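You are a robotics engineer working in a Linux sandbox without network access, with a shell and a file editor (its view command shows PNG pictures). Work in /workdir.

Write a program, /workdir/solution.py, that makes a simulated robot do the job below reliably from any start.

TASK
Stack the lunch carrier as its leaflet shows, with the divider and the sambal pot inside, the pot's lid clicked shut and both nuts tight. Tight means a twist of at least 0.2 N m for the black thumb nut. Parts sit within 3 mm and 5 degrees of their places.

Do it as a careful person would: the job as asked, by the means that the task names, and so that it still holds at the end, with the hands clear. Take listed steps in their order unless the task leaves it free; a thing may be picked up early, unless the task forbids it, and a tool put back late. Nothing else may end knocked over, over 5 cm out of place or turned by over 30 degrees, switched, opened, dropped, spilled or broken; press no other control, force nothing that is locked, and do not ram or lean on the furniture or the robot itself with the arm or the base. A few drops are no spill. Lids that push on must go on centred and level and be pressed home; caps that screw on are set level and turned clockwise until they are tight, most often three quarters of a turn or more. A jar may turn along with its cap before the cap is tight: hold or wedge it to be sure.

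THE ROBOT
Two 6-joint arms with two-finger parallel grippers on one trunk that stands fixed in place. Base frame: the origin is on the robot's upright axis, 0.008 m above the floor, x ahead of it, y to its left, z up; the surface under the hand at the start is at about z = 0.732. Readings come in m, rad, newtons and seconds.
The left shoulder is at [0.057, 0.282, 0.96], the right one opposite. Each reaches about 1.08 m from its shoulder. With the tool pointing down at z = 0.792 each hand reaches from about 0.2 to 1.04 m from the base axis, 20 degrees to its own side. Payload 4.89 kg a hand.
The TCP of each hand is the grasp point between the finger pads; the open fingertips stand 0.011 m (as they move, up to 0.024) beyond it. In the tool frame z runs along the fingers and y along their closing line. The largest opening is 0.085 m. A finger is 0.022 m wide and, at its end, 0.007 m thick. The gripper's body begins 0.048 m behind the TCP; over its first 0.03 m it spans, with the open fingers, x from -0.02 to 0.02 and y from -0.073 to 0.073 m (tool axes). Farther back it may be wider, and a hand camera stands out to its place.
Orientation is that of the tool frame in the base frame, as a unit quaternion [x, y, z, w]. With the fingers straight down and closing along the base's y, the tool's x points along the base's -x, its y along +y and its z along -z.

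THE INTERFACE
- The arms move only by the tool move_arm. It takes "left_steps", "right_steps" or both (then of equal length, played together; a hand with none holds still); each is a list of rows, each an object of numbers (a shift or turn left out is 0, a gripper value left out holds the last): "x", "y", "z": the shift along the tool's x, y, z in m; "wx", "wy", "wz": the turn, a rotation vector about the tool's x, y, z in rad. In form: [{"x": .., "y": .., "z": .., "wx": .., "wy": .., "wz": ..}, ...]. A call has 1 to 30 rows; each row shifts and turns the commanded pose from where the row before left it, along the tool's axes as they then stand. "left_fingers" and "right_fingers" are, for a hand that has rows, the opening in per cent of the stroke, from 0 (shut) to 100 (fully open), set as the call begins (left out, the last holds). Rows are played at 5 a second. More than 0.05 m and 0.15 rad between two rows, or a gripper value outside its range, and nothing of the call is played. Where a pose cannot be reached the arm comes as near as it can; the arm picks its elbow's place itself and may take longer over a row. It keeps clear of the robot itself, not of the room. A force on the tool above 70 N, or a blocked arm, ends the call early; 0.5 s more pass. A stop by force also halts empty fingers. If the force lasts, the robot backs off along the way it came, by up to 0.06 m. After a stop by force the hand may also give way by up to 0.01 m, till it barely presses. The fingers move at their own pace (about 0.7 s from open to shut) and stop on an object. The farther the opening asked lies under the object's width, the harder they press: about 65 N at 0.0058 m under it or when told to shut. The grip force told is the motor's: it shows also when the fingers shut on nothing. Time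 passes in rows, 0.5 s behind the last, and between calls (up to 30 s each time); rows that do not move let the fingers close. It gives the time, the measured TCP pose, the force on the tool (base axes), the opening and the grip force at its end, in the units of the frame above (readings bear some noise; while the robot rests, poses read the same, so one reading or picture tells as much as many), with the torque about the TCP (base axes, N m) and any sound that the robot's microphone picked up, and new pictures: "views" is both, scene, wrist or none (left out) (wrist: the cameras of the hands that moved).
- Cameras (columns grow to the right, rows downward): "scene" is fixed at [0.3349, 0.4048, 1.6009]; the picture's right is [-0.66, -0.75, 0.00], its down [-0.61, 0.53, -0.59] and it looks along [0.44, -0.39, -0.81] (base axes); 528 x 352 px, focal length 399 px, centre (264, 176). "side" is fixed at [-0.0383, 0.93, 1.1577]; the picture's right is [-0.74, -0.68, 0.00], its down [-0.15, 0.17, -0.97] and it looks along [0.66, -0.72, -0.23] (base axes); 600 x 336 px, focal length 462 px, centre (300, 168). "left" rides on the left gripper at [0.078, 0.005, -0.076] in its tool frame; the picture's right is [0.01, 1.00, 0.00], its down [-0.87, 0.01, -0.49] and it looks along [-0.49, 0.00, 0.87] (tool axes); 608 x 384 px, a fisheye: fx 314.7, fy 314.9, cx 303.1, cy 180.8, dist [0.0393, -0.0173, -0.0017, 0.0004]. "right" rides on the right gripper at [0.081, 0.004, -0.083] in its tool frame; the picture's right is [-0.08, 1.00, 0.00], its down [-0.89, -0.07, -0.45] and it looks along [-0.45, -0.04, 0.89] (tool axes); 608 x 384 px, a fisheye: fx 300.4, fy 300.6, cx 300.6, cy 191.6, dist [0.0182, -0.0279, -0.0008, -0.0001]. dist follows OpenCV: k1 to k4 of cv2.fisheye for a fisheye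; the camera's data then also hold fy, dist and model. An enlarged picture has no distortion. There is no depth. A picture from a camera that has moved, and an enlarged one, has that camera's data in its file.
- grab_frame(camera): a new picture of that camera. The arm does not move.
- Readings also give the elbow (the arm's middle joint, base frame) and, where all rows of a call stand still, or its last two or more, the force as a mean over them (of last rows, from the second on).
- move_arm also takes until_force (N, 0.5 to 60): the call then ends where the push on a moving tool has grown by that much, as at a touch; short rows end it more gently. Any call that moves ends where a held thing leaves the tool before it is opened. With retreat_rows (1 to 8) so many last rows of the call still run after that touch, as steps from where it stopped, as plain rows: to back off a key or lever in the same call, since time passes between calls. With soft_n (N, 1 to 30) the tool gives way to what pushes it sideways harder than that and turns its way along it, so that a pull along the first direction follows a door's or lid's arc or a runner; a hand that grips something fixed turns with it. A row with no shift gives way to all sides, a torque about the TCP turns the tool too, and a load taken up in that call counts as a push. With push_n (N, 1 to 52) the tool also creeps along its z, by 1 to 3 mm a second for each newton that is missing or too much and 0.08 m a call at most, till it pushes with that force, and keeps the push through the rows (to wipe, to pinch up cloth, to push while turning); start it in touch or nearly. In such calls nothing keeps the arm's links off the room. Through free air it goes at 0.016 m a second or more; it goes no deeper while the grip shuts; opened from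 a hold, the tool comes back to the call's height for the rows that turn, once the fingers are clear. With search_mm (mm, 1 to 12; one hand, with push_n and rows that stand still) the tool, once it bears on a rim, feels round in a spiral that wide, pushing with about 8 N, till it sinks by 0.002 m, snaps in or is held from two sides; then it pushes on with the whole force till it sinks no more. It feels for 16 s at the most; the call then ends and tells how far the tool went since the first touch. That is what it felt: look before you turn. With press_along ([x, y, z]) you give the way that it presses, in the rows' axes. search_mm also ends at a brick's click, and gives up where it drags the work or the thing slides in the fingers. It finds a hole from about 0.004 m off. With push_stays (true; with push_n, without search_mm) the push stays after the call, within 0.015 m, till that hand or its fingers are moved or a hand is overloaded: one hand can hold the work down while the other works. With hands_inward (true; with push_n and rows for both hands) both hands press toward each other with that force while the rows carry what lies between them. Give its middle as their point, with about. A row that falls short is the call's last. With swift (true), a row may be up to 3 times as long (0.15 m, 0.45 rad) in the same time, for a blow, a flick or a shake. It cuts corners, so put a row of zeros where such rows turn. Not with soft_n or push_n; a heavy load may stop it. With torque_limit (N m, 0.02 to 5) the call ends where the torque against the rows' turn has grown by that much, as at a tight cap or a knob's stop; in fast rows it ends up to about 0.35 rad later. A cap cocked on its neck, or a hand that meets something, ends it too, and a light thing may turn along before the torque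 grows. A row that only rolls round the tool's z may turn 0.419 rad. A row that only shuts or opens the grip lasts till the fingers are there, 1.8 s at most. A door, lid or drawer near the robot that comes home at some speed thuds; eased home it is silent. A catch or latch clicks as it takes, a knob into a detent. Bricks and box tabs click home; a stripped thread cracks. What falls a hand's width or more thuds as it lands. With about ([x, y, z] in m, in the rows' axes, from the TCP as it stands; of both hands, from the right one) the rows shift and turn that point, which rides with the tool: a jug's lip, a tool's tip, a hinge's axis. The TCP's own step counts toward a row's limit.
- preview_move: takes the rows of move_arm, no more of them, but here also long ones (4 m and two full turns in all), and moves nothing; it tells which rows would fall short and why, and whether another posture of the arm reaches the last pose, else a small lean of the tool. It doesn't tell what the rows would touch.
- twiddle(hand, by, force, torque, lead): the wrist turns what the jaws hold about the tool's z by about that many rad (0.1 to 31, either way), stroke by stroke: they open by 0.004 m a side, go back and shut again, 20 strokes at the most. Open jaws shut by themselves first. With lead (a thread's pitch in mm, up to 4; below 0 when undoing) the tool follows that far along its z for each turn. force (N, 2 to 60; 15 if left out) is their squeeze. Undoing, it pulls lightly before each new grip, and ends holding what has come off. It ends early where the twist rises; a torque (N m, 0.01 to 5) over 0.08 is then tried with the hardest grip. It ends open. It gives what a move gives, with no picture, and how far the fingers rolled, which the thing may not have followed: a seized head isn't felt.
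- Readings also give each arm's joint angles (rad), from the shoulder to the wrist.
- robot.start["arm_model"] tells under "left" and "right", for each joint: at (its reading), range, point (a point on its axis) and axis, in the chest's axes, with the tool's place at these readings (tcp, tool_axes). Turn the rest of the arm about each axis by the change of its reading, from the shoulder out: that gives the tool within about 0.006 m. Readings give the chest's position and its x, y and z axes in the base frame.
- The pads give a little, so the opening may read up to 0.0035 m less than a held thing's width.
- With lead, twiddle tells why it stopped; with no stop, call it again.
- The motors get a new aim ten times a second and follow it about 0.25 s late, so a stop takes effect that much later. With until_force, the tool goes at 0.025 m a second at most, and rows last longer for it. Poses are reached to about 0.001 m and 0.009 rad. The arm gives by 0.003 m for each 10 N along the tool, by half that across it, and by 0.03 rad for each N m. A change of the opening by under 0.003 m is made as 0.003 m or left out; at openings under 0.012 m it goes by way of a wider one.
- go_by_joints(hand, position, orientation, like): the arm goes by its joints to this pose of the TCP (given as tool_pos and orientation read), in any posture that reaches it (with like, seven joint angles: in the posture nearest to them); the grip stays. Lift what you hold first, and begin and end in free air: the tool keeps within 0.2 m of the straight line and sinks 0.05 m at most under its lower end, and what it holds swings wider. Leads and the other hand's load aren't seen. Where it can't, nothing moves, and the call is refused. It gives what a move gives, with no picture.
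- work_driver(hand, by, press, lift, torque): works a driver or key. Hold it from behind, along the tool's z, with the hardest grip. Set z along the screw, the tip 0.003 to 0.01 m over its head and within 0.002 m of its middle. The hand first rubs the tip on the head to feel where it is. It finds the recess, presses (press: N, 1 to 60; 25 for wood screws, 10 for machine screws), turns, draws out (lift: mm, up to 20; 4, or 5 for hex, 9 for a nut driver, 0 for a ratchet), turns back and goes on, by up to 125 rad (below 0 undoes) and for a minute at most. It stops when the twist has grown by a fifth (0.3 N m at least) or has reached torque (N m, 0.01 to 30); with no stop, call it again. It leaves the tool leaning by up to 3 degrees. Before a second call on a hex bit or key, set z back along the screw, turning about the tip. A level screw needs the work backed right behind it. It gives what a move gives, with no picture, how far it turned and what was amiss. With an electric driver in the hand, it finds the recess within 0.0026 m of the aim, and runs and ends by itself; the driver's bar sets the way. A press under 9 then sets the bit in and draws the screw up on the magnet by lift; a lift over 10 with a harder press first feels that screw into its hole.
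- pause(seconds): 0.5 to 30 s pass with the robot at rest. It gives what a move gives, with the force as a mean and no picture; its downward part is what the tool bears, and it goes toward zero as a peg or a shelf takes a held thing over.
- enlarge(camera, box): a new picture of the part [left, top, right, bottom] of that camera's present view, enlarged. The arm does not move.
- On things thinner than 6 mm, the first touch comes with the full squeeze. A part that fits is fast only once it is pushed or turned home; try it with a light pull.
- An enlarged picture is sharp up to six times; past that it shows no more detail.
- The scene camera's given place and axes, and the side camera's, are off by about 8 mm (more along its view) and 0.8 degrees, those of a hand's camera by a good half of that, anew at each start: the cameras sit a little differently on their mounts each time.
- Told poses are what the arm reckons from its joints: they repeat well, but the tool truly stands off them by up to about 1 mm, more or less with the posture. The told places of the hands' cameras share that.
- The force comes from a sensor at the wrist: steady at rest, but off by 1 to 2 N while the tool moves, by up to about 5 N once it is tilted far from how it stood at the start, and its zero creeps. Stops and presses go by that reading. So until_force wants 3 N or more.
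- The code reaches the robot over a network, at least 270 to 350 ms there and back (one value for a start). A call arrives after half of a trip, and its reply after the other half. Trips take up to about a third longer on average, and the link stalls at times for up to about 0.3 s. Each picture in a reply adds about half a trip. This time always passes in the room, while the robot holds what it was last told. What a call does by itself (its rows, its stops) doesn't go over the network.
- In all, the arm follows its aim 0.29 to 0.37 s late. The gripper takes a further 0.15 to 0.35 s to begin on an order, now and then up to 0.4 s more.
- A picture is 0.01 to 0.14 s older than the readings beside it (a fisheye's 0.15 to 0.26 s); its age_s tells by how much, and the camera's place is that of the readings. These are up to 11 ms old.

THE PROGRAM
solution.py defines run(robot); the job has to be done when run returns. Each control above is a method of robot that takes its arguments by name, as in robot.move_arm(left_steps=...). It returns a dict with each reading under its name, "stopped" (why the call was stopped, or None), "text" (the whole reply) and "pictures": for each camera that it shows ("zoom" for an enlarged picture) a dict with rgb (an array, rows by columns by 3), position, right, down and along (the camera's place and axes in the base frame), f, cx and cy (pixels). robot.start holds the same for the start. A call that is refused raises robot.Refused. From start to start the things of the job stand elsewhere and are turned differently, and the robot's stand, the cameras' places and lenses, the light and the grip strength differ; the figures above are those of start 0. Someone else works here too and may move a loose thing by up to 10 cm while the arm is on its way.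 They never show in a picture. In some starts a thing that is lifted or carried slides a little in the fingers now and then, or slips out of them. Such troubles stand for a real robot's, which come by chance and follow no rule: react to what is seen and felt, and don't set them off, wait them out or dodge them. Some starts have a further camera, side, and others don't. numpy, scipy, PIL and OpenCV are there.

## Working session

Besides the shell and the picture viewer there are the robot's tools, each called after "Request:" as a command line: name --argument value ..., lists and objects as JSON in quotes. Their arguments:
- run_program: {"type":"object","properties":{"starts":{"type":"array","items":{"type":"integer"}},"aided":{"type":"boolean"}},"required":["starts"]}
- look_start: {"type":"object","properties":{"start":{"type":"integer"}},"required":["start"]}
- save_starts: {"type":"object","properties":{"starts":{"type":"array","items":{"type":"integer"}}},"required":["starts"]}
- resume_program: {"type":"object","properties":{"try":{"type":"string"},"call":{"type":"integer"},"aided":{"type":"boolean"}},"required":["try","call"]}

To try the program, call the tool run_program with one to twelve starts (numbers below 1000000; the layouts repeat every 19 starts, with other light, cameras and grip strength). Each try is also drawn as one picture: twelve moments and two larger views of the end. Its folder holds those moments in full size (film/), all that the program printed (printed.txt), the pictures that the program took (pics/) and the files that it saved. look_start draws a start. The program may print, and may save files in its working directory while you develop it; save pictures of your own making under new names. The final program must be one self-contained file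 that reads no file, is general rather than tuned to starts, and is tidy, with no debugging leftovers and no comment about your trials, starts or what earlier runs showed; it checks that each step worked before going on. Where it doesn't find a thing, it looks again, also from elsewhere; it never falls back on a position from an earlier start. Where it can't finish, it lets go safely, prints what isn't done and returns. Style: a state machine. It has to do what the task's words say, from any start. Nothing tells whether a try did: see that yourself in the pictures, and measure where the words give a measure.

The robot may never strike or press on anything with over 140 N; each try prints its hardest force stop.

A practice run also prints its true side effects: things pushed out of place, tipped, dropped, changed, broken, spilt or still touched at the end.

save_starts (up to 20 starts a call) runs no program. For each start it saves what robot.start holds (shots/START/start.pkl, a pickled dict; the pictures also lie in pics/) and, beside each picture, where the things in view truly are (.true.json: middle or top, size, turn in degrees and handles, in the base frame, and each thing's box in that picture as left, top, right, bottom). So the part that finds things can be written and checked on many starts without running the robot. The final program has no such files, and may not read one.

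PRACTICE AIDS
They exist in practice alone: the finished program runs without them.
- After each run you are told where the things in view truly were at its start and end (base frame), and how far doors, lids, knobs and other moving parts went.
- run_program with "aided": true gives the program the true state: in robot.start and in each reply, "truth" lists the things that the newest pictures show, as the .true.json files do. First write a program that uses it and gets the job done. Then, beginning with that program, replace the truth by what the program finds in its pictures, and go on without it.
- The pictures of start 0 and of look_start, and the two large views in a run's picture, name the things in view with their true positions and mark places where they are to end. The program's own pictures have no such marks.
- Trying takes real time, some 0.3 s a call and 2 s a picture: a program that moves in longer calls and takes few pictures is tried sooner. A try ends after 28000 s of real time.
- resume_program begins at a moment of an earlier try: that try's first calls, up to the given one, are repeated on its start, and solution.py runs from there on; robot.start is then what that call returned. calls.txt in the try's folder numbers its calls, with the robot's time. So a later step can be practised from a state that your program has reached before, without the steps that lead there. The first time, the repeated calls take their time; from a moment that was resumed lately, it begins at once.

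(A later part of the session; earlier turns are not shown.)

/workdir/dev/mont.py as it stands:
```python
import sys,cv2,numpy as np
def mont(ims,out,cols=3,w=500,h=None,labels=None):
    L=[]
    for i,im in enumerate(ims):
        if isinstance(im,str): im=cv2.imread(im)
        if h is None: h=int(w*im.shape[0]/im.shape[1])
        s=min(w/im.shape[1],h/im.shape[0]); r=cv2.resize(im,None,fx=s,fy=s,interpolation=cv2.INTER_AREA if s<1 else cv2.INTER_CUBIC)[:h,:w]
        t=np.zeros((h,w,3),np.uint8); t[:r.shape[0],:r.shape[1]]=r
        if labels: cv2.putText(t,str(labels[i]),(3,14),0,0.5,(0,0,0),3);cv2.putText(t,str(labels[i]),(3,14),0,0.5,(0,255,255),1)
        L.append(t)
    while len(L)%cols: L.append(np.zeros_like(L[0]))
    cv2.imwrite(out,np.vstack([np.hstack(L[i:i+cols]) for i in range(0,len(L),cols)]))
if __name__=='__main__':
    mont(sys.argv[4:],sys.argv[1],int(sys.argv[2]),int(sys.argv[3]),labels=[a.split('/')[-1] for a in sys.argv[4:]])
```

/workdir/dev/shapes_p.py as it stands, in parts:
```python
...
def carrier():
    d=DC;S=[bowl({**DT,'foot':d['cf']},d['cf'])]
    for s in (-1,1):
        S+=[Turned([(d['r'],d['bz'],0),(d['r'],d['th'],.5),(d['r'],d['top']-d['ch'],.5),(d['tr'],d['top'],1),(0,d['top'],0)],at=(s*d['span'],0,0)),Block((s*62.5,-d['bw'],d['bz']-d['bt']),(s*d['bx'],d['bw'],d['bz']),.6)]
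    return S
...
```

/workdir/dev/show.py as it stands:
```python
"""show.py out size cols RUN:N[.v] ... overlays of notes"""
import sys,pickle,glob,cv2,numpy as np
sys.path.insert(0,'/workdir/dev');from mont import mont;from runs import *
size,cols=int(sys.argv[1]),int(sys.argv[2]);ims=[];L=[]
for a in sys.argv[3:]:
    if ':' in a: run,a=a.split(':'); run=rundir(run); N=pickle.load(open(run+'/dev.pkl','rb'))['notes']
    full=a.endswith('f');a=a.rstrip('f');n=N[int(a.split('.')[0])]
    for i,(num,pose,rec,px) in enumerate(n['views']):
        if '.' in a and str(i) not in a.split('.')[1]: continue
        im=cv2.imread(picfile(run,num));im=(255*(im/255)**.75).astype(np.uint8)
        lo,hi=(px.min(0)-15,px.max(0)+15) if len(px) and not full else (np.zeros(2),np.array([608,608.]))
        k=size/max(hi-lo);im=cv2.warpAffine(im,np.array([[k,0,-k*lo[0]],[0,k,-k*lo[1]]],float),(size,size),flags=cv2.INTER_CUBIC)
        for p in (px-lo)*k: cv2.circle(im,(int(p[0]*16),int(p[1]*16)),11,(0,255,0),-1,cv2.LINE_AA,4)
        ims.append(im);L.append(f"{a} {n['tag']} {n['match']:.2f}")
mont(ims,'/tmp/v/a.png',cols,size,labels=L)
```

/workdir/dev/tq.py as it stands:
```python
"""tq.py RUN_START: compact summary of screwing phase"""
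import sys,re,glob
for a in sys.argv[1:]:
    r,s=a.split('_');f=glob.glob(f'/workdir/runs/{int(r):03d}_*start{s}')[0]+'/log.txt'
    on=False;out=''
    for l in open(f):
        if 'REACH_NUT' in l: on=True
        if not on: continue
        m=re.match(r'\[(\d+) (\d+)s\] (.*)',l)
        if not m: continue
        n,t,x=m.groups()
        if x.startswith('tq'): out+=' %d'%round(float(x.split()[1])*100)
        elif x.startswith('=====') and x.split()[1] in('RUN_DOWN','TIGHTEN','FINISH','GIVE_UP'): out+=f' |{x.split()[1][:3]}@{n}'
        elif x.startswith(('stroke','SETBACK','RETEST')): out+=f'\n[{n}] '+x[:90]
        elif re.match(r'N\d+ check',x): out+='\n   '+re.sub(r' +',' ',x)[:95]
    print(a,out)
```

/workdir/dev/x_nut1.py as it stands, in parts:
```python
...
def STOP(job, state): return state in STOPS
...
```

```bash
cd /workdir && . dev/env; cat > /tmp/z.py <<'E'
import sys,glob,pickle,numpy as np
for s in (19,36,26,37):
    T=pickle.load(open(f'/workdir/runs/017_start{s}/dev.pkl','rb'))['truth']
    if s==19: print([x for x in T[400] if 'nut' in x['name']][0])
    for k in (0,1):
        last=None;cum=0;out=[];lz=None
        for n in sorted(T):
            if n<322: continue
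            ns=[x for x in T[n] if x['name']=='black thumb nut'];c=[x for x in T[n] if x['name']=='green tin']
            if len(ns)<2 or not c: continue
            y=ns[k]['yaw']-c[0]['yaw']
            if last is not None: cum-= (y-last+180)%360-180
            last=y;z=ns[k]['centre'][2]
            if z!=lz: out.append(f'{z*1e3:.0f}@{cum/360:.2f}');lz=z
        print(s,k,' '.join(out),'end %.2f'%(cum/360))
E
python /tmp/z.py
```

```text
{'name': 'black thumb nut', 'centre': [0.853, 0.076, 0.902], 'size': [0.027, 0.027, 0.014], 'yaw': 141.0, 'tilt': 0, 'foot_top_z': [0.895, 0.909]}
19 0 907@0.00 906@0.19 905@1.15 904@2.29 903@3.24 902@4.39 901@5.34 900@6.30 end 7.09
19 1 907@0.00 906@0.20 905@1.22 904@2.24 903@3.25 902@4.27 901@5.28 900@6.50 899@7.41 900@7.66 899@7.66 900@7.66 899@7.66 900@7.66 end 7.66
36 0 936@0.00 935@1.02 934@1.84 933@2.85 932@3.66 933@3.66 932@3.87 931@4.67 930@5.67 end 5.73
36 1 936@0.00 935@0.86 934@1.94 933@2.79 932@3.86 931@4.72 930@5.58 end 6.26
26 0 926@0.00 925@0.91 924@1.81 923@2.72 922@3.63 921@4.76 920@5.67 921@5.92 920@5.91 921@5.91 920@5.91 end 5.91
26 1 926@0.00 925@0.81 924@1.83 923@2.85 922@3.67 921@4.68 end 5.37
37 0 932@0.00 931@0.64 930@1.50 929@2.58 928@3.43 927@4.51 926@5.37 925@6.23 924@7.29 end 7.34
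37 1 932@0.00 931@0.57 930@1.53 929@2.49 928@3.48 927@4.38 926@5.33 927@5.43 926@5.41 927@5.44 928@5.63 926@5.63 925@6.29 924@7.16 925@7.16 924@7.16 925@7.16 924@7.16 925@7.16 924@7.16 925@7.16 924@7.16 925@7.16 924@7.16 925@7.16 924@7.16 925@7.16 924@7.16 925@7.16 end 7.15
```

```bash
cd /workdir && . dev/env
W=210 dev/lg 17 21 'FIND_PART' '^\[9[0-9] ' | head -60
```

```text
[40 73s] ===== FIND_PART divider cpu 18
[41 87s] . {right: 1 f: 21.46} [741.8 80.6 995.1] F[0.0 0.0 -0.1] T[0.01 -0.01 -0.01] o18.0 g0.0 
[42 90s] . {right: 11} [866.6 -259.2 858.8] F[0.2 0.1 -0.2] T[0.0 0.04 0.0] o18.0 g0.0 
[44 93s] . {right: 5} [880.6 -360.2 906.7] F[0.3 0.5 -0.2] T[-0.06 0.07 0.0] o18.0 g0.0 
[45 93s] N1 part m 0.89 [845.54 -399.7 757.17] yaw 90.27 tilt 0.00 likeness=0.94
[45 93s] ===== PICK divider cpu 19
[46 96s] . {right: 4} [877. -399.3 852.3] F[0.2 0.1 0.0] T[-0.02 0.04 0.0] o18.0 g0.1 
[47 96s] N2 near m 0.84 [845.48 -399.75 757.26] yaw 90.30 tilt 0.00 cost=0.16 moved=[-0.05 -0.05 0.1]
[48 99s] . {right: 9 until_force: 4.0} [876.8 -399.3 808.6] F[-0.3 0.3 0.7] T[-0.05 -0.04 -0.02] o18.0 g0.0 
[49 100s] . {right: 1 f: 0.0} [876.8 -399.3 808.5] F[0.0 0.2 0.5] T[-0.03 -0.02 -0.02] o3.2 g34.2 
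[50 103s] . {right: 7} [876.8 -399.1 853.5] F[-0.3 0.1 -0.3] T[-0.01 -0.03 -0.03] o3.2 g33.9 
[51 103s] N3 load m 0.90 [845.48 -399.49 802.26] yaw 90.23 tilt 0.11 d=[-0. -0.16 0. 0. 0. 0.]
[51 103s] ===== INSPECT divider cpu 19
[52 108s] . {right: 18} [560.8 -78.9 1040.4] F[0.7 -0.2 -0.4] T[0.03 0.1 -0.02] o3.2 g34.4 
[53 112s] . {left: 18} [530.9 68.2 1156.] F[-1.5 -0.8 -0.5] T[0.02 -0.1 0.04] o85.2 g0.1 
[55 117s] . {left: 16} [439.5 459.9 1050.2] F[0.1 0.0 0.1] T[0.0 0.01 0.0] o85.2 g0.0 
[55 117s] N4 inspect m 0.86 [529.92 -79.69 990.46] yaw 90.23 tilt 0.23 d=[0. -0.24 1.21 -5.91 0. 0.]
[56 117s] N5 load m 0.92 [529.92 -79.53 990.46] yaw 90.23 tilt 0.23 d=[-0. 0.15 0. 0. 0. 0.]
[56 117s] ===== CARRY divider cpu 19
[56 117s] seat 0.01 0.00
[57 121s] . {right: 11} [759.4 -24.1 989.4] F[-0.2 0.6 0.0] T[-0.08 -0.02 0.0] o3.2 g34.0 
[59 124s] . {right: 6} [771.1 72.8 989.2] F[0.3 -0.1 -0.3] T[0.01 0.01 -0.01] o3.2 g34.2 
[60 124s] N6 stack m 0.71 [770.82 31.49 744.56] yaw 73.27 tilt 0.00 
[60 124s] seat 0.01 0.00
[60 124s] ===== ALIGN divider cpu 20
[61 124s] N7 load m 0.87 [740.84 81.4 939.41] yaw 73.45 tilt 0.19 d=[-0. -0.22 0. 0. 0. 0.]
[62 127s] . {right: 2} [796.7 20. 1003.5] F[-0.2 0.8 -0.5] T[-0.12 -0.01 -0.02] o3.2 g33.4 
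[63 130s] . {right: 12} [800. 22.9 864.7] F[0.0 0.2 -0.1] T[-0.01 0.01 0.01] o3.2 g33.7 
[64 130s] N8 load m 0.84 [770.03 32.31 814.88] yaw 73.09 tilt 0.20 d=[-0. 0.35 0. 0. 0. 0.]
[64 130s] N9 host m 0.71 [770.75 31.53 745.16] yaw 73.28 tilt 0.00 moved=[-0.07 0.04 0.6]
[64 130s] N10 host1 m 0.77 [770.41 31.61 745.16] yaw 73.25 tilt 0.00 moved=[-0.34 0.08 0.]
[64 130s] ===== INSERT divider cpu 20
[65 133s] . {right: 4} [801.5 22.4 857.7] F[0.2 0.5 -0.2] T[-0.07 0.02 0.0] o3.2 g34.0 
[66 138s] . {right: 23 until_force: 4.0} [800.4 22.4 802.3] F[0.3 0.1 0.6] T[0.0 0.0 -0.01] o3.2 g33.5 {stopped: "stopped in row 20 (right hand): s line as far along as the tool got" stopped in row 20 (right ha
[66 138s] inserted 3.87 [-0.25 0.16 4.04 -3.91 -0.01 5.]
[67 138s] N11 stopped m 0.00 [770.53 31.33 752.34] yaw 73.56 tilt 0.22 
[68 142s] . {right: 15} [800.4 22.4 864.2] F[0.1 0.0 -1.1] T[0.01 0.02 -0.02] o3.2 g34.0 
[68 142s] SETBACK the divider was stopped 4 mm over its seat
[68 142s] ===== INSPECT divider cpu 20
[69 146s] . {right: 13} [559.4 -81.6 1038.9] F[0.4 0.3 -0.4] T[-0.04 0.07 -0.01] o3.2 g33.6 
[70 150s] . {left: 18} [529.3 64.2 1154.7] F[-1.6 -0.5 -0.2] T[0.01 -0.1 0.05] o85.2 g0.1 
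[72 155s] . {left: 16} [440.3 459.8 1048.4] F[-0.1 0.0 -0.1] T[0.0 -0.02 0.01] o85.2 g0.1 
[72 155s] N12 inspect m 0.91 [528.57 -81.45 989.11] yaw 90.12 tilt 0.49 d=[0. 0.25 0.37 2.26 0. -0.]
[73 155s] N13 load m 0.91 [528.57 -81.16 989.11] yaw 90.12 tilt 0.49 d=[-0. 0.28 0. 0. 0. 0.]
[73 155s] ===== CARRY divider cpu 21
[73 155s] seat 0.01 0.00
[74 159s] . {right: 11} [758.5 -23.2 989.] F[-0.4 0.1 0.3] T[-0.01 -0.04 0.01] o3.2 g33.0 
[76 162s] . {right: 6} [771.7 72.5 989.4] F[-0.1 0.0 -0.3] T[0.0 -0.03 -0.02] o3.2 g33.6 
[77 162s] N14 stack m 0.71 [770.84 31.49 744.38] yaw 73.35 tilt 0.00 
[77 162s] seat 0.01 0.00
[77 162s] ===== ALIGN divider cpu 22
[78 162s] N15 load m 0.86 [741.52 81.72 939.88] yaw 72.98 tilt 0.22 d=[-0. -0.6 0. 0. 0. 0.]
[79 165s] . {right: 2} [797.3 19.7 1003.5] F[-0.1 -0.2 -0.2] T[0.03 -0.01 0.0] o3.2 g33.5 
[80 168s] . {right: 12} [800. 22.8 863.3] F[0.0 0.5 0.0] T[-0.05 0.01 0.0] o3.2 g33.4 
[81 168s] N16 load m 0.83 [769.68 31.74 813.81] yaw 73.45 tilt 0.19 d=[-0. 0.25 0. 0. 0. 0.]
[81 168s] N17 host m 0.70 [770.83 31.59 744.98] yaw 73.32 tilt 0.00 moved=[-0.01 0.1 0.6]
[81 168s] N18 host1 m 0.77 [770.52 31.74 744.98] yaw 73.27 tilt 0.00 moved=[-0.31 0.16 0.]
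[81 168s] ===== INSERT divider cpu 22
[82 171s] . {right: 4} [801.1 23. 857.] F[0.1 0.5 -0.1] T[-0.07 0.01 0.0] o3.2 g33.7 
[83 176s] . {right: 23 until_force: 4.0} [801.3 22.5 802.3] F[-0.1 0.6 0.5] T[-0.08 0.03 0.04] o3.2 g33.7 {stopped: "stopped in row 20 (right hand): s line as far along as the tool got" stopped in row 20 (right
```

```bash
cd /workdir && . dev/env; W=170 dev/lg 17 30 'FIND_CARRIER' 'ZZZ' '=====|N[0-9]+ |inserted|SETB' | head -40; for s in 19 24 26 36 37; do W=150 dev/lg 17 $s 'FIND_CARRIER' 'FIND_PART yellow' 'inserted|check|inspect'; done
```

```text
[36 64s] ===== FIND_CARRIER divider cpu 6
[40 74s] N0 carrier m 0.72 [829.01 -28.95 746.69] yaw 129.32 tilt 0.00 sc 1.0364
[40 74s] ===== FIND_PART divider cpu 18
[45 93s] N1 part m 0.92 [973.13 -338.56 757.32] yaw 112.39 tilt 0.00 likeness=0.82
[45 93s] ===== PICK divider cpu 19
[47 96s] N2 near m 0.82 [973.07 -339.11 757.46] yaw 112.39 tilt 0.00 cost=0.41 moved=[-0.06 -0.56 0.13]
[51 104s] N3 load m 0.77 [973.42 -339.61 802.46] yaw 112.37 tilt 0.02 d=[-0. -0.27 0. -0. -0. -0.]
[51 104s] ===== INSPECT divider cpu 19
[55 118s] N4 inspect m 0.66 [594.08 -81.48 988.17] yaw 90.00 tilt 0.24 d=[0. -2.89 -0.98 -4.83 -0. -0.]
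[56 118s] N5 load m 0.86 [594.08 -81.03 988.17] yaw 90.00 tilt 0.24 d=[0. 0.45 0. 0. -0. 0.]
[56 118s] ===== CARRY divider cpu 19
[60 124s] N6 stack m 0.75 [829.39 -29.13 746.8] yaw 129.20 tilt 0.00 
[60 124s] ===== ALIGN divider cpu 20
[61 124s] N7 load m 0.73 [879.91 -55.31 937.95] yaw 129.26 tilt 0.32 d=[0. -0.46 0. -0. -0. 0.]
[64 131s] N8 load m 0.82 [829.17 -28.4 817.09] yaw 129.26 tilt 0.32 d=[0. -0.04 0. -0. 0. -0.]
[64 131s] N9 host m 0.75 [829.3 -29.16 746.59] yaw 129.22 tilt 0.00 moved=[-0.09 -0.03 -0.21]
[64 131s] N10 host1 m 0.77 [829.2 -29.24 746.59] yaw 129.22 tilt 0.00 moved=[-0.1 -0.08 -0.]
[64 131s] ===== INSERT divider cpu 21
[66 138s] inserted 0.70 [0.44 -0.45 0.72 -3.54 -1.88 0.74]
[66 138s] ===== RELEASE divider cpu 21
[68 142s] ===== CHECK divider cpu 21
[72 149s] N11 stack m 0.75 [828.48 -28.43 746.31] yaw 129.42 tilt 0.00 
[72 149s] N12 check m 0.77 [828.03 -28.05 752.36] yaw 129.96 tilt 2.37 d=[0.58 0.1 2.94 -40.55 7.84 9.54]
[76 155s] N13 stack m 0.68 [828.65 -28.53 746.47] yaw 129.18 tilt 0.00 
[76 155s] N14 check m 0.87 [825.13 -30.97 750.11] yaw 129.48 tilt 0.64 d=[0.32 4.27 0.53 -11.14 1.26 5.28]
[76 155s] SETBACK the divider isnt in its place
[76 155s] ===== SEARCH divider cpu 22
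[81 162s] N15 stack m 0.74 [828.72 -28.94 746.75] yaw 129.31 tilt 0.00 
[81 162s] N16 check m 0.89 [824.75 -31.48 749.62] yaw 129.57 tilt 0.68 d=[0.54 4.68 -0.24 -11.91 -0.13 4.59]
[55 120s] N4 inspect m 0.58 [584.64 -81.17 983.63] yaw 90.23 tilt 7.90 d=[0. -1.48 -1.65 -2.54 -0. -0.]
[66 142s] inserted -0.14 [-0.09 0.72 -0.14 -2.34 -2.82 -0.67]
[72 153s] N12 check m 0.81 [782.52 51.1 739.94] yaw 17.24 tilt 0.76 d=[-0.54 -0.68 3.76 11.48 -6.79 1.78]
[76 159s] N14 check m 0.80 [782.75 50.46 738.13] yaw 17.19 tilt 0.30 d=[-0.39 -1.16 1.82 0.1 -5.3 -0.22]
[55 116s] N4 inspect m 0.71 [529.77 -79.71 987.31] yaw 90.11 tilt 0.36 d=[0. -1.2 -1.04 -0.01 -0. -0.]
[66 137s] inserted 1.88 [-0.53 0.01 1.98 -0.13 6.11 8.17]
[72 147s] N12 check m 0.75 [740.9 55.18 737.61] yaw 87.44 tilt 1.37 d=[-0.76 0.53 4.22 -23.84 -2.39 -4.59]
[76 153s] N14 check m 0.76 [738.59 55.5 735.47] yaw 87.83 tilt 0.24 d=[-0.71 2.73 2.02 3. 2.97 2.37]
[55 117s] N4 inspect m 0.67 [528.07 -79.78 987.94] yaw 90.00 tilt 0.71 d=[0. 0.61 -1.54 3.26 -0. -0.]
[66 138s] inserted 1.06 [0.84 -0.1 1.13 3. -2.44 -4.92]
[72 149s] N12 check m 0.86 [668.09 25.96 740.67] yaw 81.84 tilt 0.64 d=[-0.29 -0.54 3.1 10.74 -3.02 3.57]
[76 155s] N14 check m 0.84 [668.73 25.77 739.71] yaw 81.66 tilt 0.20 d=[-0.59 -1.59 2.41 -1.76 -2.94 1.04]
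[498 1059s] N108 check m 0.73 [800.67 -37.85 913.43] yaw 163.25 tilt 0.23 d=[-1.02 -0.53 1.38 2.75 2.87 0.01]
[527 1128s] N110 check m 0.77 [798.53 -39.16 911.52] yaw 161.87 tilt 0.25 d=[-0.16 -0.02 -0.18 -0.61 -4.25 0.01]
[533 1145s] N112 check m 0.74 [646.54 12.38 912.] yaw 161.81 tilt 0.59 d=[0. -1.48 -0.04 -2.68 -9.96 0.03]
[551 1189s] N114 check m 0.79 [651.04 14.98 912.34] yaw 159.71 tilt 0.24 d=[-0.57 -0.93 -0.03 4.03 -0.95 -0.05]
[586 1272s] N118 check m 0.75 [656.21 18.94 912.03] yaw 160.78 tilt 0.81 d=[-0.75 -1.74 -1.01 -13.68 -3.54 0.01]
[604 1315s] N120 check m 0.79 [660.2 22.54 912.39] yaw 159.89 tilt 0.61 d=[0.21 -1.21 0.82 -10.06 -3.71 0.02]
[622 1360s] N122 check m 0.79 [663.75 25.94 912.21] yaw 156.23 tilt 0.42 d=[-0.62 -0.81 -0.18 7.26 -1.23 0.02]
[641 1404s] N124 check m 0.77 [667.88 29.71 912.45] yaw 154.03 tilt 0.64 d=[-0.3 -1.42 0.08 -11.03 -1.65 -0.07]
[659 1450s] N126 check m 0.79 [672.03 30.89 912.26] yaw 153.18 tilt 0.34 d=[-0.56 -0.84 0.01 4.37 -4.14 -0.12]
[677 1494s] N128 check m 0.78 [677.59 34.55 912.09] yaw 153.89 tilt 0.82 d=[0.42 -1.12 0.68 -7.55 -12.1 0.03]
[55 115s] N4 inspect m 0.79 [528.52 -79.34 988.36] yaw 89.89 tilt 0.36 d=[0. 0.17 -1.39 -1.19 -0. -0.]
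[66 135s] inserted 0.84 [0.37 -0.5 0.89 -1.44 1.09 -5.5]
[72 145s] N12 check m 0.76 [715.8 7.93 750.7] yaw 73.18 tilt 1.06 d=[-0.51 0.46 2.98 18.53 -1.15 3.86]
[76 151s] N14 check m 0.81 [714.24 8.65 749.13] yaw 73.06 tilt 0.34 d=[-0.39 2.21 1.3 5.98 0.45 2.07]
[55 118s] N4 inspect m 0.68 [543.46 -78.6 991.61] yaw 89.66 tilt 26.18 d=[0. 2.21 -0.14 0.89 -0. -0.]
[66 143s] inserted 0.91 [-0.7 0.68 0.97 1.21 3.24 -2.57]
[72 154s] N12 check m 0.74 [813.38 59.58 744.57] yaw 17.04 tilt 0.44 d=[-0.05 0.15 1.8 -0.86 -7.66 0.4]
[473 1075s] N102 check m 0.71 [904.6 73.84 918.07] yaw 7.64 tilt 0.56 d=[0.31 0.35 3.41 -0.99 9.73 -0.01]
[521 1203s] N104 check m 0.71 [904.84 73.67 916.13] yaw 7.24 tilt 0.43 d=[0.33 0.27 0.92 3.94 6.43 0.]
[527 1220s] N106 check m 0.78 [746.84 53.12 924.04] yaw 7.19 tilt 0.84 d=[1.19 0.14 7.66 14.1 -3.91 -0.02]
[613 1437s] N108 check m 0.71 [746.22 54.17 916.18] yaw 6.72 tilt 0.49 d=[-0.01 -0.27 1.28 8. 3.25 0.02]
[619 1454s] N110 check m 0.74 [904.46 72.56 916.16] yaw 6.77 tilt 0.26 d=[0.65 0.1 0.93 2.18 3.94 -0.08]
[638 1500s] N112 check m 0.73 [904.68 72.73 916.07] yaw 6.70 tilt 0.36 d=[0.74 0.11 0.75 5.97 -1.69 -0.06]
[657 1547s] N114 check m 0.72 [905.05 71.78 916.18] yaw 5.93 tilt 0.51 d=[0.63 0.27 0.52 8.74 2.04 -0.24]
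[676 1593s] N116 check m 0.73 [905.05 70.84 916.87] yaw 5.13 tilt 0.33 d=[0.3 0.25 1.29 5.63 1.47 -0.07]
[694 1637s] N118 check m 0.73 [905.36 70.78 916.37] yaw 5.06 tilt 0.41 d=[0.53 0.29 0.85 7.03 1.48 -0.]
[713 1682s] N120 check m 0.73 [906.16 69.73 916.33] yaw 3.85 tilt 0.18 d=[0.59 0.12 0.86 2.87 1.37 -0.09]
[732 1729s] N122 check m 0.73 [906.61 69.39 916.2] yaw 3.54 tilt 0.33 d=[0.68 0.14 0.7 1.87 5.36 -0.02]
[751 1774s] N124 check m 0.71 [906.15 68.29 916.58] yaw 2.29 tilt 0.38 d=[0.38 0.31 1.21 6.49 1.47 -0.09]
[770 1820s] N126 check m 0.74 [906.75 67.15 916.65] yaw 0.98 tilt 0.28 d=[0.25 0.32 1.2 4.44 2.23 -0.06]
```

```bash
cd /workdir && . dev/env; cat > /tmp/z.py <<'E'
import sys,glob,pickle,numpy as np
for s in (19,21,24,26,30,36,37):
    D=pickle.load(open(f'/workdir/runs/017_start{s}/dev.pkl','rb'));T=D['truth']
    sc=[n['scale'] for n in D['notes'] if n['tag']=='carrier'][0]
    print(s,'scale %.3f'%sc)
    for n in (45,67 if s==21 else 72):
        d=[x for x in T[n] if 'divider' in x['name']];g=[x for x in T[n] if 'green tin' in x['name']]
        print('  ',n,[(x['centre'],x['size'],x['foot_top_z'],x['tilt']) for x in d+g])
E
python /tmp/z.py; python dev/show.py 620 2 17_30:12 17_30:14 
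```

```text
19 scale 0.958
   45 [([0.999, -0.291, 0.762], [0.003, 0.112, 0.041], [0.742, 0.783], 0), ([0.782, 0.053, 0.82], [0.156, 0.122, 0.177], [0.732, 0.909], 0)]
   72 [([0.782, 0.052, 0.756], [0.003, 0.112, 0.041], [0.736, 0.777], 0), ([0.782, 0.053, 0.82], [0.156, 0.122, 0.177], [0.732, 0.909], 0)]
21 scale 1.046
   45 [([0.846, -0.4, 0.78], [0.003, 0.121, 0.045], [0.757, 0.802], 0), ([0.771, 0.032, 0.843], [0.169, 0.132, 0.192], [0.747, 0.938], 0)]
   67 [([0.771, 0.031, 0.773], [0.003, 0.121, 0.045], [0.751, 0.796], 0), ([0.771, 0.032, 0.843], [0.169, 0.132, 0.192], [0.747, 0.938], 0)]
24 scale 1.057
   45 [([0.873, -0.358, 0.764], [0.003, 0.123, 0.045], [0.741, 0.786], 0), ([0.742, 0.056, 0.828], [0.171, 0.134, 0.195], [0.73, 0.925], 0)]
   72 [([0.741, 0.056, 0.757], [0.003, 0.123, 0.045], [0.735, 0.78], 0), ([0.742, 0.056, 0.828], [0.171, 0.134, 0.195], [0.73, 0.925], 0)]
26 scale 1.066
   45 [([0.813, -0.324, 0.768], [0.003, 0.124, 0.046], [0.745, 0.791], 0), ([0.668, 0.025, 0.833], [0.173, 0.135, 0.196], [0.735, 0.931], 0)]
   72 [([0.669, 0.026, 0.762], [0.003, 0.124, 0.046], [0.739, 0.785], 0), ([0.668, 0.026, 0.833], [0.173, 0.135, 0.196], [0.735, 0.931], 0)]
30 scale 1.036
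   45 [([0.974, -0.34, 0.779], [0.003, 0.121, 0.045], [0.757, 0.802], 0), ([0.83, -0.03, 0.842], [0.169, 0.132, 0.191], [0.746, 0.938], 0)]
   72 [([0.828, -0.03, 0.773], [0.003, 0.121, 0.045], [0.751, 0.795], 0), ([0.829, -0.029, 0.842], [0.169, 0.132, 0.191], [0.746, 0.938], 0)]
36 scale 1.063
   45 [([0.742, -0.351, 0.778], [0.003, 0.123, 0.046], [0.755, 0.801], 0), ([0.715, 0.008, 0.843], [0.172, 0.135, 0.196], [0.745, 0.94], 0)]
   72 [([0.716, 0.008, 0.772], [0.003, 0.123, 0.046], [0.749, 0.795], 0), ([0.716, 0.008, 0.843], [0.172, 0.135, 0.196], [0.745, 0.94], 0)]
37 scale 1.061
   45 [([0.922, -0.309, 0.773], [0.003, 0.123, 0.046], [0.75, 0.796], 0), ([0.813, 0.06, 0.837], [0.172, 0.135, 0.195], [0.739, 0.935], 0)]
   72 [([0.813, 0.06, 0.766], [0.003, 0.123, 0.046], [0.744, 0.789], 0), ([0.813, 0.06, 0.837], [0.172, 0.135, 0.195], [0.739, 0.935], 0)]
```

View /tmp/v/a.png

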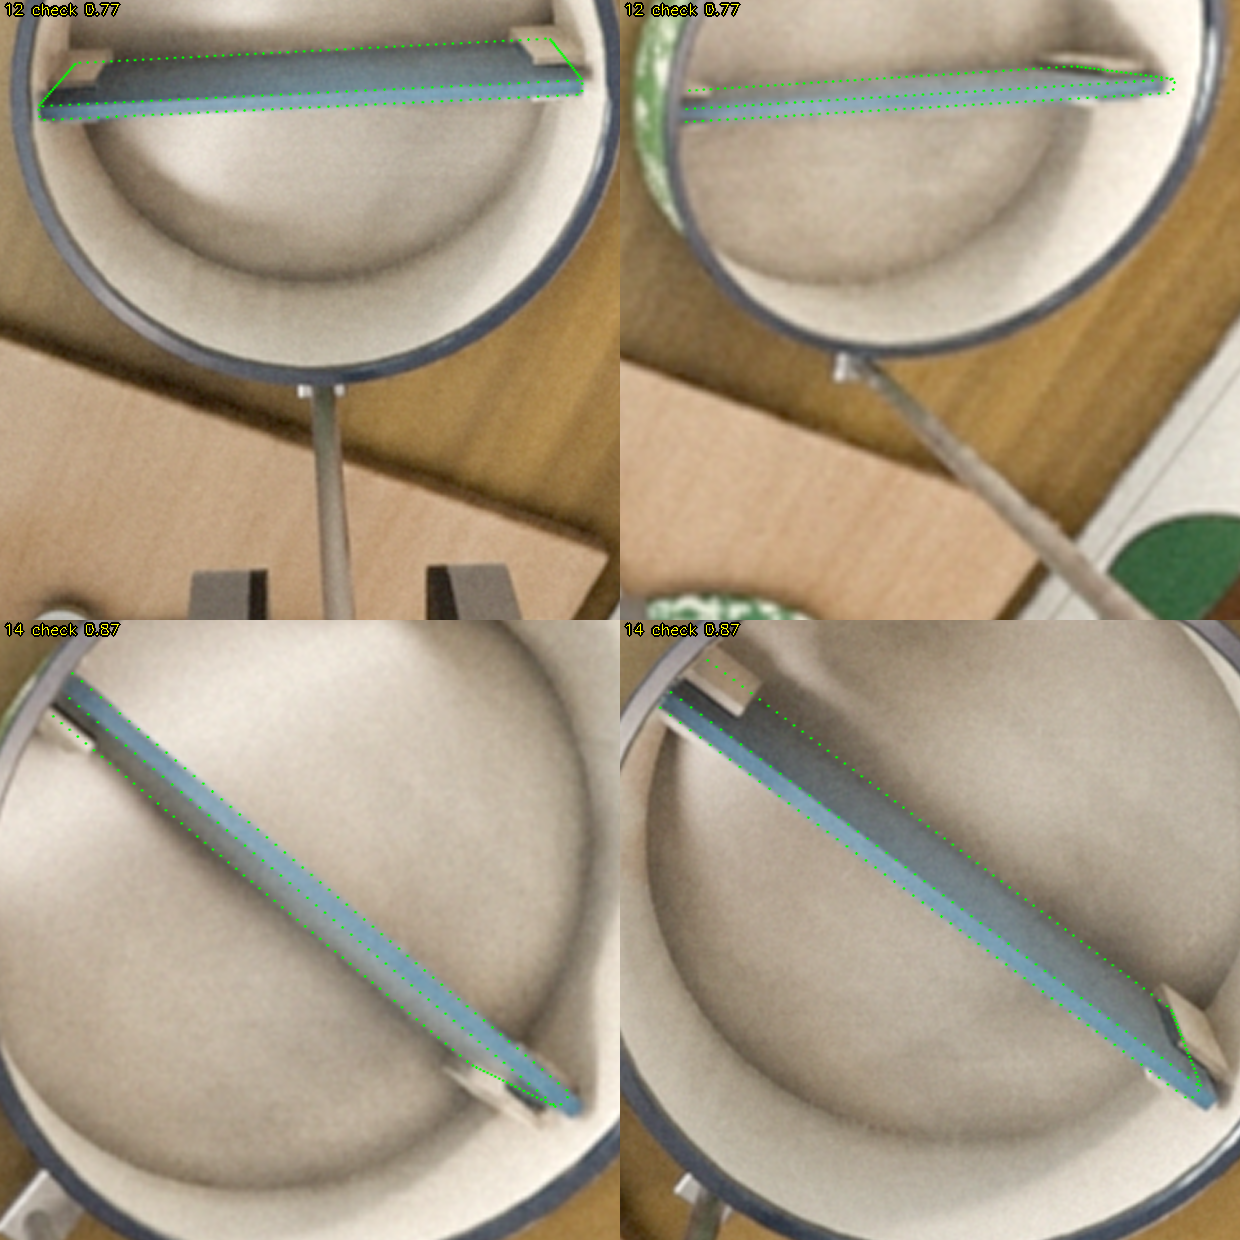

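```bash
cd /workdir && . dev/env; cat dev/lib.py | head -60; cat dev/runs.py; cat dev/show.py; cat src/20_solids.py
```

```text
import sys,glob,pickle,json,time
sys.path.insert(0,'/workdir/dev')
from mont import mont
for _f in sorted(glob.glob('/workdir/src/*.py')): exec(compile(open(_f).read(),_f,'exec'))
np.set_printoptions(precision=2,suppress=True,linewidth=200)
def six(T): return np.r_[T[:3,3],rotvec_of(T)]*1e3
STARTS=[0]+list(range(20,38))
def data(s): return pickle.load(open(glob.glob(f'/workdir/runs/00[56]_start{s}/data.pkl')[0],'rb'))
def mkview(d,M=np.eye(4),hide=True):
    v=View(d['pic'],M)
    if hide: hide_gripper(v,d['tool'],d['opening'])
    return v
def draw(view,bodies,crop=True,gamma=.7,size=608,pad=15,mask=False):
    im=(255*(view.rgb[...,::-1]/255)**gamma).astype(np.uint8)
    if mask: im[view.free==0,2]=160
    P=[b.outline(view)[1] for b in bodies]; lo=np.zeros(2);hi=view.size-1.
    if crop and sum(map(len,P)): A=np.vstack(P);lo=A.min(0)-pad;hi=A.max(0)+pad
    k=size/max(hi-lo)
    im=cv2.warpAffine(im,np.array([[k,0,-k*lo[0]],[0,k,-k*lo[1]]]),(size,size),flags=cv2.INTER_CUBIC)
    for px,c in zip(P,[(0,255,0),(255,0,255),(0,0,255),(255,255,0)]*5):
        for p in (px-lo)*k: cv2.circle(im,(int(p[0]*16),int(p[1]*16)),10,c,-1,cv2.LINE_AA,4)
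    return im
def sharp(b,views,w=.2e-3):
    e=edge_equations(b,views,1e-3)
    if e is None: return 0
    return np.average(np.max(e[2]*np.exp(-.5*(e[1]/np.maximum(w,.5*e[4][:,None]))**2),1),weights=e[3])
def learn(dims,make,items,keys,steps=(.4,.25,.12),reach=1.2e-3,drift=.15e-3):
    """items: [body,views,spread,arg]; coordinate search of dims with refits"""
    def score(keep=False):
        t=0
        for it in items:
            b=fit(Body(make(*it[3:]),it[0].pose,it[0].scale),it[1],it[2],reach,drift); t+=b.match
            if keep: it[0]=b
        return t/len(items)
    best=score(True)
    for st in steps:
        for k in keys:
            v=dims[k]; f={0:score()}
            for i in (-1,1): dims[k]=v+i*st; f[i]=score()
            while True:
                i=max(f,key=f.get)
                if (i-1 in f and i+1 in f) or abs(i)>5: break
                j=i+np.sign(i); dims[k]=v+j*st; f[j]=score()
            d=(f[i+1]-f[i-1])/(2*(2*f[i]-f[i-1]-f[i+1])+1e-9) if abs(i)<=5 else 0
            dims[k]=round(float(v+(i+d)*st),2); best=score(True)
        print(round(best,3),{k:dims[k] for k in keys},flush=True)
def true_scale(T): return (T['red tin']['size'][0]+T['carrying handle']['size'][0]+sum(T['lid board']['size'][:2])+T['green tin']['size'][0]+T['green tin']['size'][2])/1.258
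def true_pose(T,n): return upright([*T[n]['centre'][:2],T[n]['foot_top_z'][0]+(.005 if T[n]['tilt'] else 0)],np.radians(T[n]['yaw']))
from runs import *
def log(*a,**k): pass
note=log
def noteviews(run,n):
    V=[]
    for num,pose,rec,_ in n['views']:
        f=picfile(run,num);p=json.load(open(f[:-3]+'json'));p['rgb']=cv2.imread(f)[...,::-1]
        v=View(p);v.pose=pose;hide_gripper(v,rec[1],rec[2]);v.tool=rec[1];v.opening=rec[2];V.append(v)
    return V
import glob,pickle,json,cv2,os
def rundir(r): return glob.glob(f'/workdir/runs/{int(r.split("_")[0]):03d}_*start{r.split("_")[1]}')[0] if '_' in r else glob.glob(f'/workdir/runs/{int(r):03d}_*')[0]
def picfile(run,num):
    calls=[int(l.split()[0]) for l in open(run+'/calls.txt') if l.split()[-1] in('enlarge','grab_frame')]
    files=sorted((f for f in glob.glob(run+'/pics/*.png') if '/000_' not in f),key=lambda f:int(os.path.basename(f).split('_')[0]))
    return files[calls.index(num)-len(calls)]
def devdata(run): return pickle.load(open(run+'/dev.pkl','rb'))
"""show.py out size cols RUN:N[.v] ... overlays of notes"""
import sys,pickle,glob,cv2,numpy as np
sys.path.insert(0,'/workdir/dev');from mont import mont;from runs import *
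size,cols=int(sys.argv[1]),int(sys.argv[2]);ims=[];L=[]
for a in sys.argv[3:]:
    if ':' in a: run,a=a.split(':'); run=rundir(run); N=pickle.load(open(run+'/dev.pkl','rb'))['notes']
    full=a.endswith('f');a=a.rstrip('f');n=N[int(a.split('.')[0])]
    for i,(num,pose,rec,px) in enumerate(n['views']):
        if '.' in a and str(i) not in a.split('.')[1]: continue
        im=cv2.imread(picfile(run,num));im=(255*(im/255)**.75).astype(np.uint8)
        lo,hi=(px.min(0)-15,px.max(0)+15) if len(px) and not full else (np.zeros(2),np.array([608,608.]))
        k=size/max(hi-lo);im=cv2.warpAffine(im,np.array([[k,0,-k*lo[0]],[0,k,-k*lo[1]]],float),(size,size),flags=cv2.INTER_CUBIC)
        for p in (px-lo)*k: cv2.circle(im,(int(p[0]*16),int(p[1]*16)),11,(0,255,0),-1,cv2.LINE_AA,4)
        ims.append(im);L.append(f"{a} {n['tag']} {n['match']:.2f}")
mont(ims,'/tmp/v/a.png',cols,size,labels=L)

# ---------------------------------------------------------------- solids (sizes in mm)

class Solid:
    """A piece of a part. Its edges are rows of point, tangent and weight."""

    def __init__(self, at=(0, 0, 0), rotvec=(0, 0, 0), spacing=3.0):
        self.pose = frame(at) @ turn(rotvec)
        self.back = inverse(self.pose)
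        self.spacing = spacing

    def line(self, start, end, weight):
        start, end = np.asarray(start, float), np.asarray(end, float)
        count = max(1, round(np.linalg.norm(end - start) / self.spacing))
        share = (np.arange(count)[:, None] + 0.5) / count
        return np.hstack([start + share * (end - start), np.tile([*unit(end - start), weight], (count, 1))])

    def edges(self, eye):
        rows = np.vstack([np.zeros((0, 7))] + self.own_edges(apply(self.back, eye)))
        rows = rows[rows[:, 6] > 0]
        return np.hstack([apply(self.pose, rows[:, :3]), rows[:, 3:6] @ self.pose[:3, :3].T, rows[:, 6:]])

    def covers(self, points, eye):
        points = apply(self.back, points)
        return self.own_covers(points, unit(apply(self.back, eye) - points))

    def corners(self):
        return apply(self.pose, self.own_corners())

    def cloud(self):
        return apply(self.pose, self.own_cloud())

    def moved(self, by):
        solid = copy(self)
        solid.pose = shifted(self.pose, by)
        solid.back = inverse(solid.pose)
        return solid


class Turned(Solid):
    """A body of revolution; its profile is rows of radius, height and the weight of that circle."""

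    def __init__(self, profile, flank=1.0, **placing):
        super().__init__(**placing)
        self.profile, self.flank = np.array(profile, float), flank
        self.circles = [self.circle(*row) for row in self.profile if row[0] > 0]

    def circle(self, radius, z, weight):
        count = max(12, 4 * round(np.pi * radius / 2 / self.spacing))
        angle = (np.arange(count) + 0.5) * 2 * np.pi / count
        cos, sin, one = np.cos(angle), np.sin(angle), np.ones(count)
        return np.column_stack([radius * cos, radius * sin, z * one, -sin, cos, 0 * one, weight * one])

    def own_edges(self, eye):
        rows = list(self.circles)
        away, bearing = np.hypot(eye[0], eye[1]), np.arctan2(eye[1], eye[0])
        for (r0, z0, _), (r1, z1, _) in zip(self.profile, self.profile[1:]):
            if r0 == r1 and z1 - z0 > 4 and away > 1.3 * r0:
                for angle in bearing + np.array([-1, 1]) * np.arccos(r0 / away):
                    foot = [r0 * np.cos(angle), r0 * np.sin(angle)]
                    rows.append(self.line(foot + [z0], foot + [z1], self.flank))
        return rows

    def own_covers(self, points, rays):
        hit = np.zeros(len(points), bool)
        for (r0, z0, _), (r1, z1, _) in zip(self.profile, self.profile[1:]):
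            if z0 == z1:
                way = (z0 - points[:, 2]) / (rays[:, 2] + 1e-12)
                radius = np.linalg.norm(points[:, :2] + way[:, None] * rays[:, :2], axis=1)
                hit |= (way > 0.2) & ((radius - r0) * (radius - r1) <= 0)
                continue
            slope = (r1 - r0) / (z1 - z0)
            here, growth = r0 + slope * (points[:, 2] - z0), slope * rays[:, 2]
            a = np.sum(rays[:, :2] ** 2, axis=1) - growth ** 2 + 1e-12
            b = np.sum(rays[:, :2] * points[:, :2], axis=1) - here * growth
            root = b ** 2 - a * (np.sum(points[:, :2] ** 2, axis=1) - here ** 2)
            for sign in (-1, 1):
                way = (sign * np.sqrt(np.abs(root)) - b) / a
                z = points[:, 2] + way * rays[:, 2]
                hit |= (root > 0) & (way > 0.2) & ((z - z0) * (z - z1) <= 0)
        return hit

    def own_corners(self):
        radius, heights = self.profile[:, 0].max(), self.profile[:, 1]
        return np.vstack([circle_of(z * Z, radius, 16) for z in (heights.min(), heights.max())])

    def own_cloud(self):
        outline = self.profile[:, :2]
        rings = [np.linspace(a, b, 2 + int(np.linalg.norm(b - a) / 8))[1:] for a, b in zip(outline, outline[1:])]
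        return np.vstack([circle_of(z * Z, radius, 6 + int(radius)) for radius, z in np.vstack([outline[:1]] + rings)])


class Block(Solid):
    """A box; its edges are its own twelve, or the lines (start, end, weight) that are given."""

    def __init__(self, low, high, weight=1.0, lines=None, **placing):
        super().__init__(**placing)
        self.low, self.high = np.minimum(low, high), np.maximum(low, high)
        if lines is None:
            corners = self.own_corners()
            lines = [(a, b, weight) for i, a in enumerate(corners) for b in corners[:i] if np.sum(a != b) == 1]
        self.lines = [self.line(*line) for line in lines]

    def own_edges(self, eye):
        return self.lines

    def own_covers(self, points, rays):
        ways = (np.array([self.low, self.high])[:, None] - points) / (rays + 1e-12)
        return ways.max(axis=0).min(axis=1) > np.maximum(ways.min(axis=0).max(axis=1), 0) + 0.2

    def distances(self, points):
        points = apply(self.back, points)
        return np.linalg.norm(np.maximum(np.maximum(self.low - points, points - self.high), 0), axis=1)

    def own_corners(self):
        return np.array([np.where([i & 1, i & 2, i & 4], self.high, self.low) for i in range(8)], float)

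    def own_cloud(self):
        axes = [np.linspace(low, high, 2 + int((high - low) / 7)) for low, high in zip(self.low, self.high)]
        return np.stack(np.meshgrid(*axes), axis=-1).reshape(-1, 3)


class Body:
    """Solids at a pose, and the factor by which they are larger than their drawn sizes."""

    def __init__(self, solids, pose, scale=1.0):
        self.solids, self.pose, self.scale = solids, pose, scale
        self.match = 0.0

    @property
    def position(self):
        return self.pose[:3, 3]

    def point(self, local):
        return apply(self.pose, np.asarray(local, float) * MM * self.scale)

    def local(self, points):
        return apply(inverse(self.pose), points) / (MM * self.scale)

    def corners(self):
        return self.point(np.vstack([solid.corners() for solid in self.solids]))

    def cloud(self):
        return self.point(np.vstack([solid.cloud() for solid in self.solids]))

    def at(self, pose):
        return Body(self.solids, pose, self.scale)

    def covers(self, points, eye):
        points, eye = self.local(points), self.local(eye)
        return np.any([solid.covers(points, eye) for solid in self.solids], axis=0)

    def outline(self, view):
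        """The edges that a view can see: points in space, their pixels, normals in the picture and weights."""
        rows = np.vstack([solid.edges(self.local(view.eye)) for solid in self.solids])
        points = self.point(rows[:, :3])
        pixels = view.project(points)
        seen = view.shows(pixels)
        for body in [self] + view.screens:
            seen &= ~body.covers(points, view.eye)
        along = unit(view.project(self.point(rows[:, :3] + 0.1 * rows[:, 3:6])) - pixels)
        return points[seen], pixels[seen], (along[:, ::-1] * [1, -1])[seen], rows[seen, 6]


# ---------------------------------------------------------------- fitting solids to pictures

def edge_marks(view, pixels, normals, reach, keep=5):
    """The strongest colour edges within `reach` pixels along each normal: their offsets and strengths."""
    step = max(0.75, reach / 22)
    offsets = np.arange(-np.ceil(reach / step) - 2, np.ceil(reach / step) + 3) * step
    line = pixels[:, None] + offsets[:, None] * normals[:, None]
    along = (normals[:, ::-1] * [1, -1])[:, None]
    colours = np.mean([view.sample(line + k * along) for k in (-2.4, -1.2, 0, 1.2, 2.4)], axis=0)
    change = np.linalg.norm(colours[:, 2:] - colours[:, :-2], axis=2) / (0.4 + colours[:, 1:-1, 0] / 80)
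    left, middle, right = change[:, :-2], change[:, 1:-1], change[:, 2:]
    peak = np.where((middle > left) & (middle >= right) & view.shows(line[:, 2:-2], 1), middle, 0)
    place = offsets[2:-2] + step * np.clip((right - left) / (2 * (2 * middle - left - right) + 1e-9), -0.5, 0.5)
    best = np.argsort(-peak, axis=1)[:, :keep]
    peak = np.maximum(np.take_along_axis(peak, best, 1) - 1.0, 0)
    return np.take_along_axis(place, best, 1), peak / (peak + 4.0)


def edge_equations(body, views, reach):
    """Per edge point: how it moves with the pose, the scale and each view's drift, and the edges near it (m)."""
    slopes, offsets, strengths, weights, grain = [], [], [], [], []
    for index, view in enumerate(views):
        points, pixels, normals, weight = body.outline(view)
        if len(points) < 8:
            continue
        push = np.column_stack([np.sum((view.project(points + 1e-4 * axis) - pixels) * normals, axis=1) / 1e-4
                                for axis in body.pose[:3, :3].T])
        pixel = 1 / np.linalg.norm(push, axis=1)
        push, lever = unit(push), apply(inverse(body.pose), points)
        drift = np.zeros((len(points), 2 * len(views)))
        drift[:, 2 * index:2 * index + 2] = normals
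        offset, strength = edge_marks(view, pixels, normals, max(reach / np.median(pixel), 3))
        slopes.append(np.column_stack([push, np.cross(lever, push), np.sum(lever * push, axis=1), drift]))
        offsets.append(offset * pixel[:, None])
        strengths.append(strength)
        weights.append(weight)
        grain.append(pixel)
    return [np.concatenate(rows) for rows in (slopes, offsets, strengths, weights, grain)] if slopes else None


def fit(guess, views, spread, reach=4 * MM, drift=0.15 * MM):
    """The body near `guess` whose edges lie best on those in the views.

    `spread` tells how far it may be expected to shift, turn (its own axes) and grow; `match` of the result is
    the share of its edges that were found."""
    body = guess.at(guess.pose)
    stiffness = 1 / (np.r_[spread, np.full(2 * len(views), drift)] + 1e-7) ** 2
    state = np.zeros(len(stiffness))
    for width in np.geomspace(reach, 0.7 * MM, 4):
        equations = edge_equations(body, views, width + 0.5 * MM)
        if equations is None:
            body.match = 0.0
            break
        slopes, offsets, strengths, weights, grain = equations
        finest = np.maximum(0.5 * grain, 0.15 * MM)
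        move = np.r_[np.zeros(7), state[7:]]
        state[7:] = 0
        for share in (0.7, 0.6, 0.5, 0.4, 0.33, 0.27, 0.22):
            blur = np.maximum(share * width, finest)
            pull = strengths * np.exp(-0.5 * ((offsets - (slopes @ move)[:, None]) / blur[:, None]) ** 2)
            total = pull.sum(axis=1) + 1e-9
            trust = weights * total / (total + 0.3) / (2 * blur) ** 2
            move = np.linalg.solve((slopes.T * trust) @ slopes + np.diag(stiffness),
                                   (slopes.T * trust) @ (np.sum(pull * offsets, axis=1) / total) - stiffness * state)
        state += move
        body.pose, body.scale = body.pose @ twist(move), body.scale * (1 + move[6])
        near = np.exp(-0.5 * ((offsets - (slopes @ move)[:, None]) / (1.5 * finest[:, None])) ** 2)
        body.match = np.average(np.max(near * np.minimum(2 * strengths, 1), axis=1), weights=weights)
    return body


def leeway(shift, rise, tilt, yaw, growth=0.0):
    """A `spread` for fit: shift and rise in mm, tilt and yaw in rad."""
    return np.array([shift * MM, shift * MM, rise * MM, tilt, tilt, yaw, growth])


def best_of(bodies):
    return max(bodies, key=lambda body: body.match)


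def polish(body, views, spread, hop=1.3 * MM):
    """Fits from several places close by, since parallel edges can be taken for each other."""
    hops = [np.zeros(3)] + [sign * hop * axis for axis in (X, Y, 1.5 * Z) for sign in (-1, 1)]
    return best_of(fit(body.at(body.pose @ frame(by)), views, spread, 1.15 * hop, 0.25 * MM)
                   for by in hops if np.all(np.abs(by) <= 2 * spread[:3]))


def screened(views, bodies):
    """The same views, knowing that these bodies stand in the way."""
    copies = [copy(view) for view in views]
    for view in copies:
        view.screens = view.screens + list(bodies)
    return copies
```

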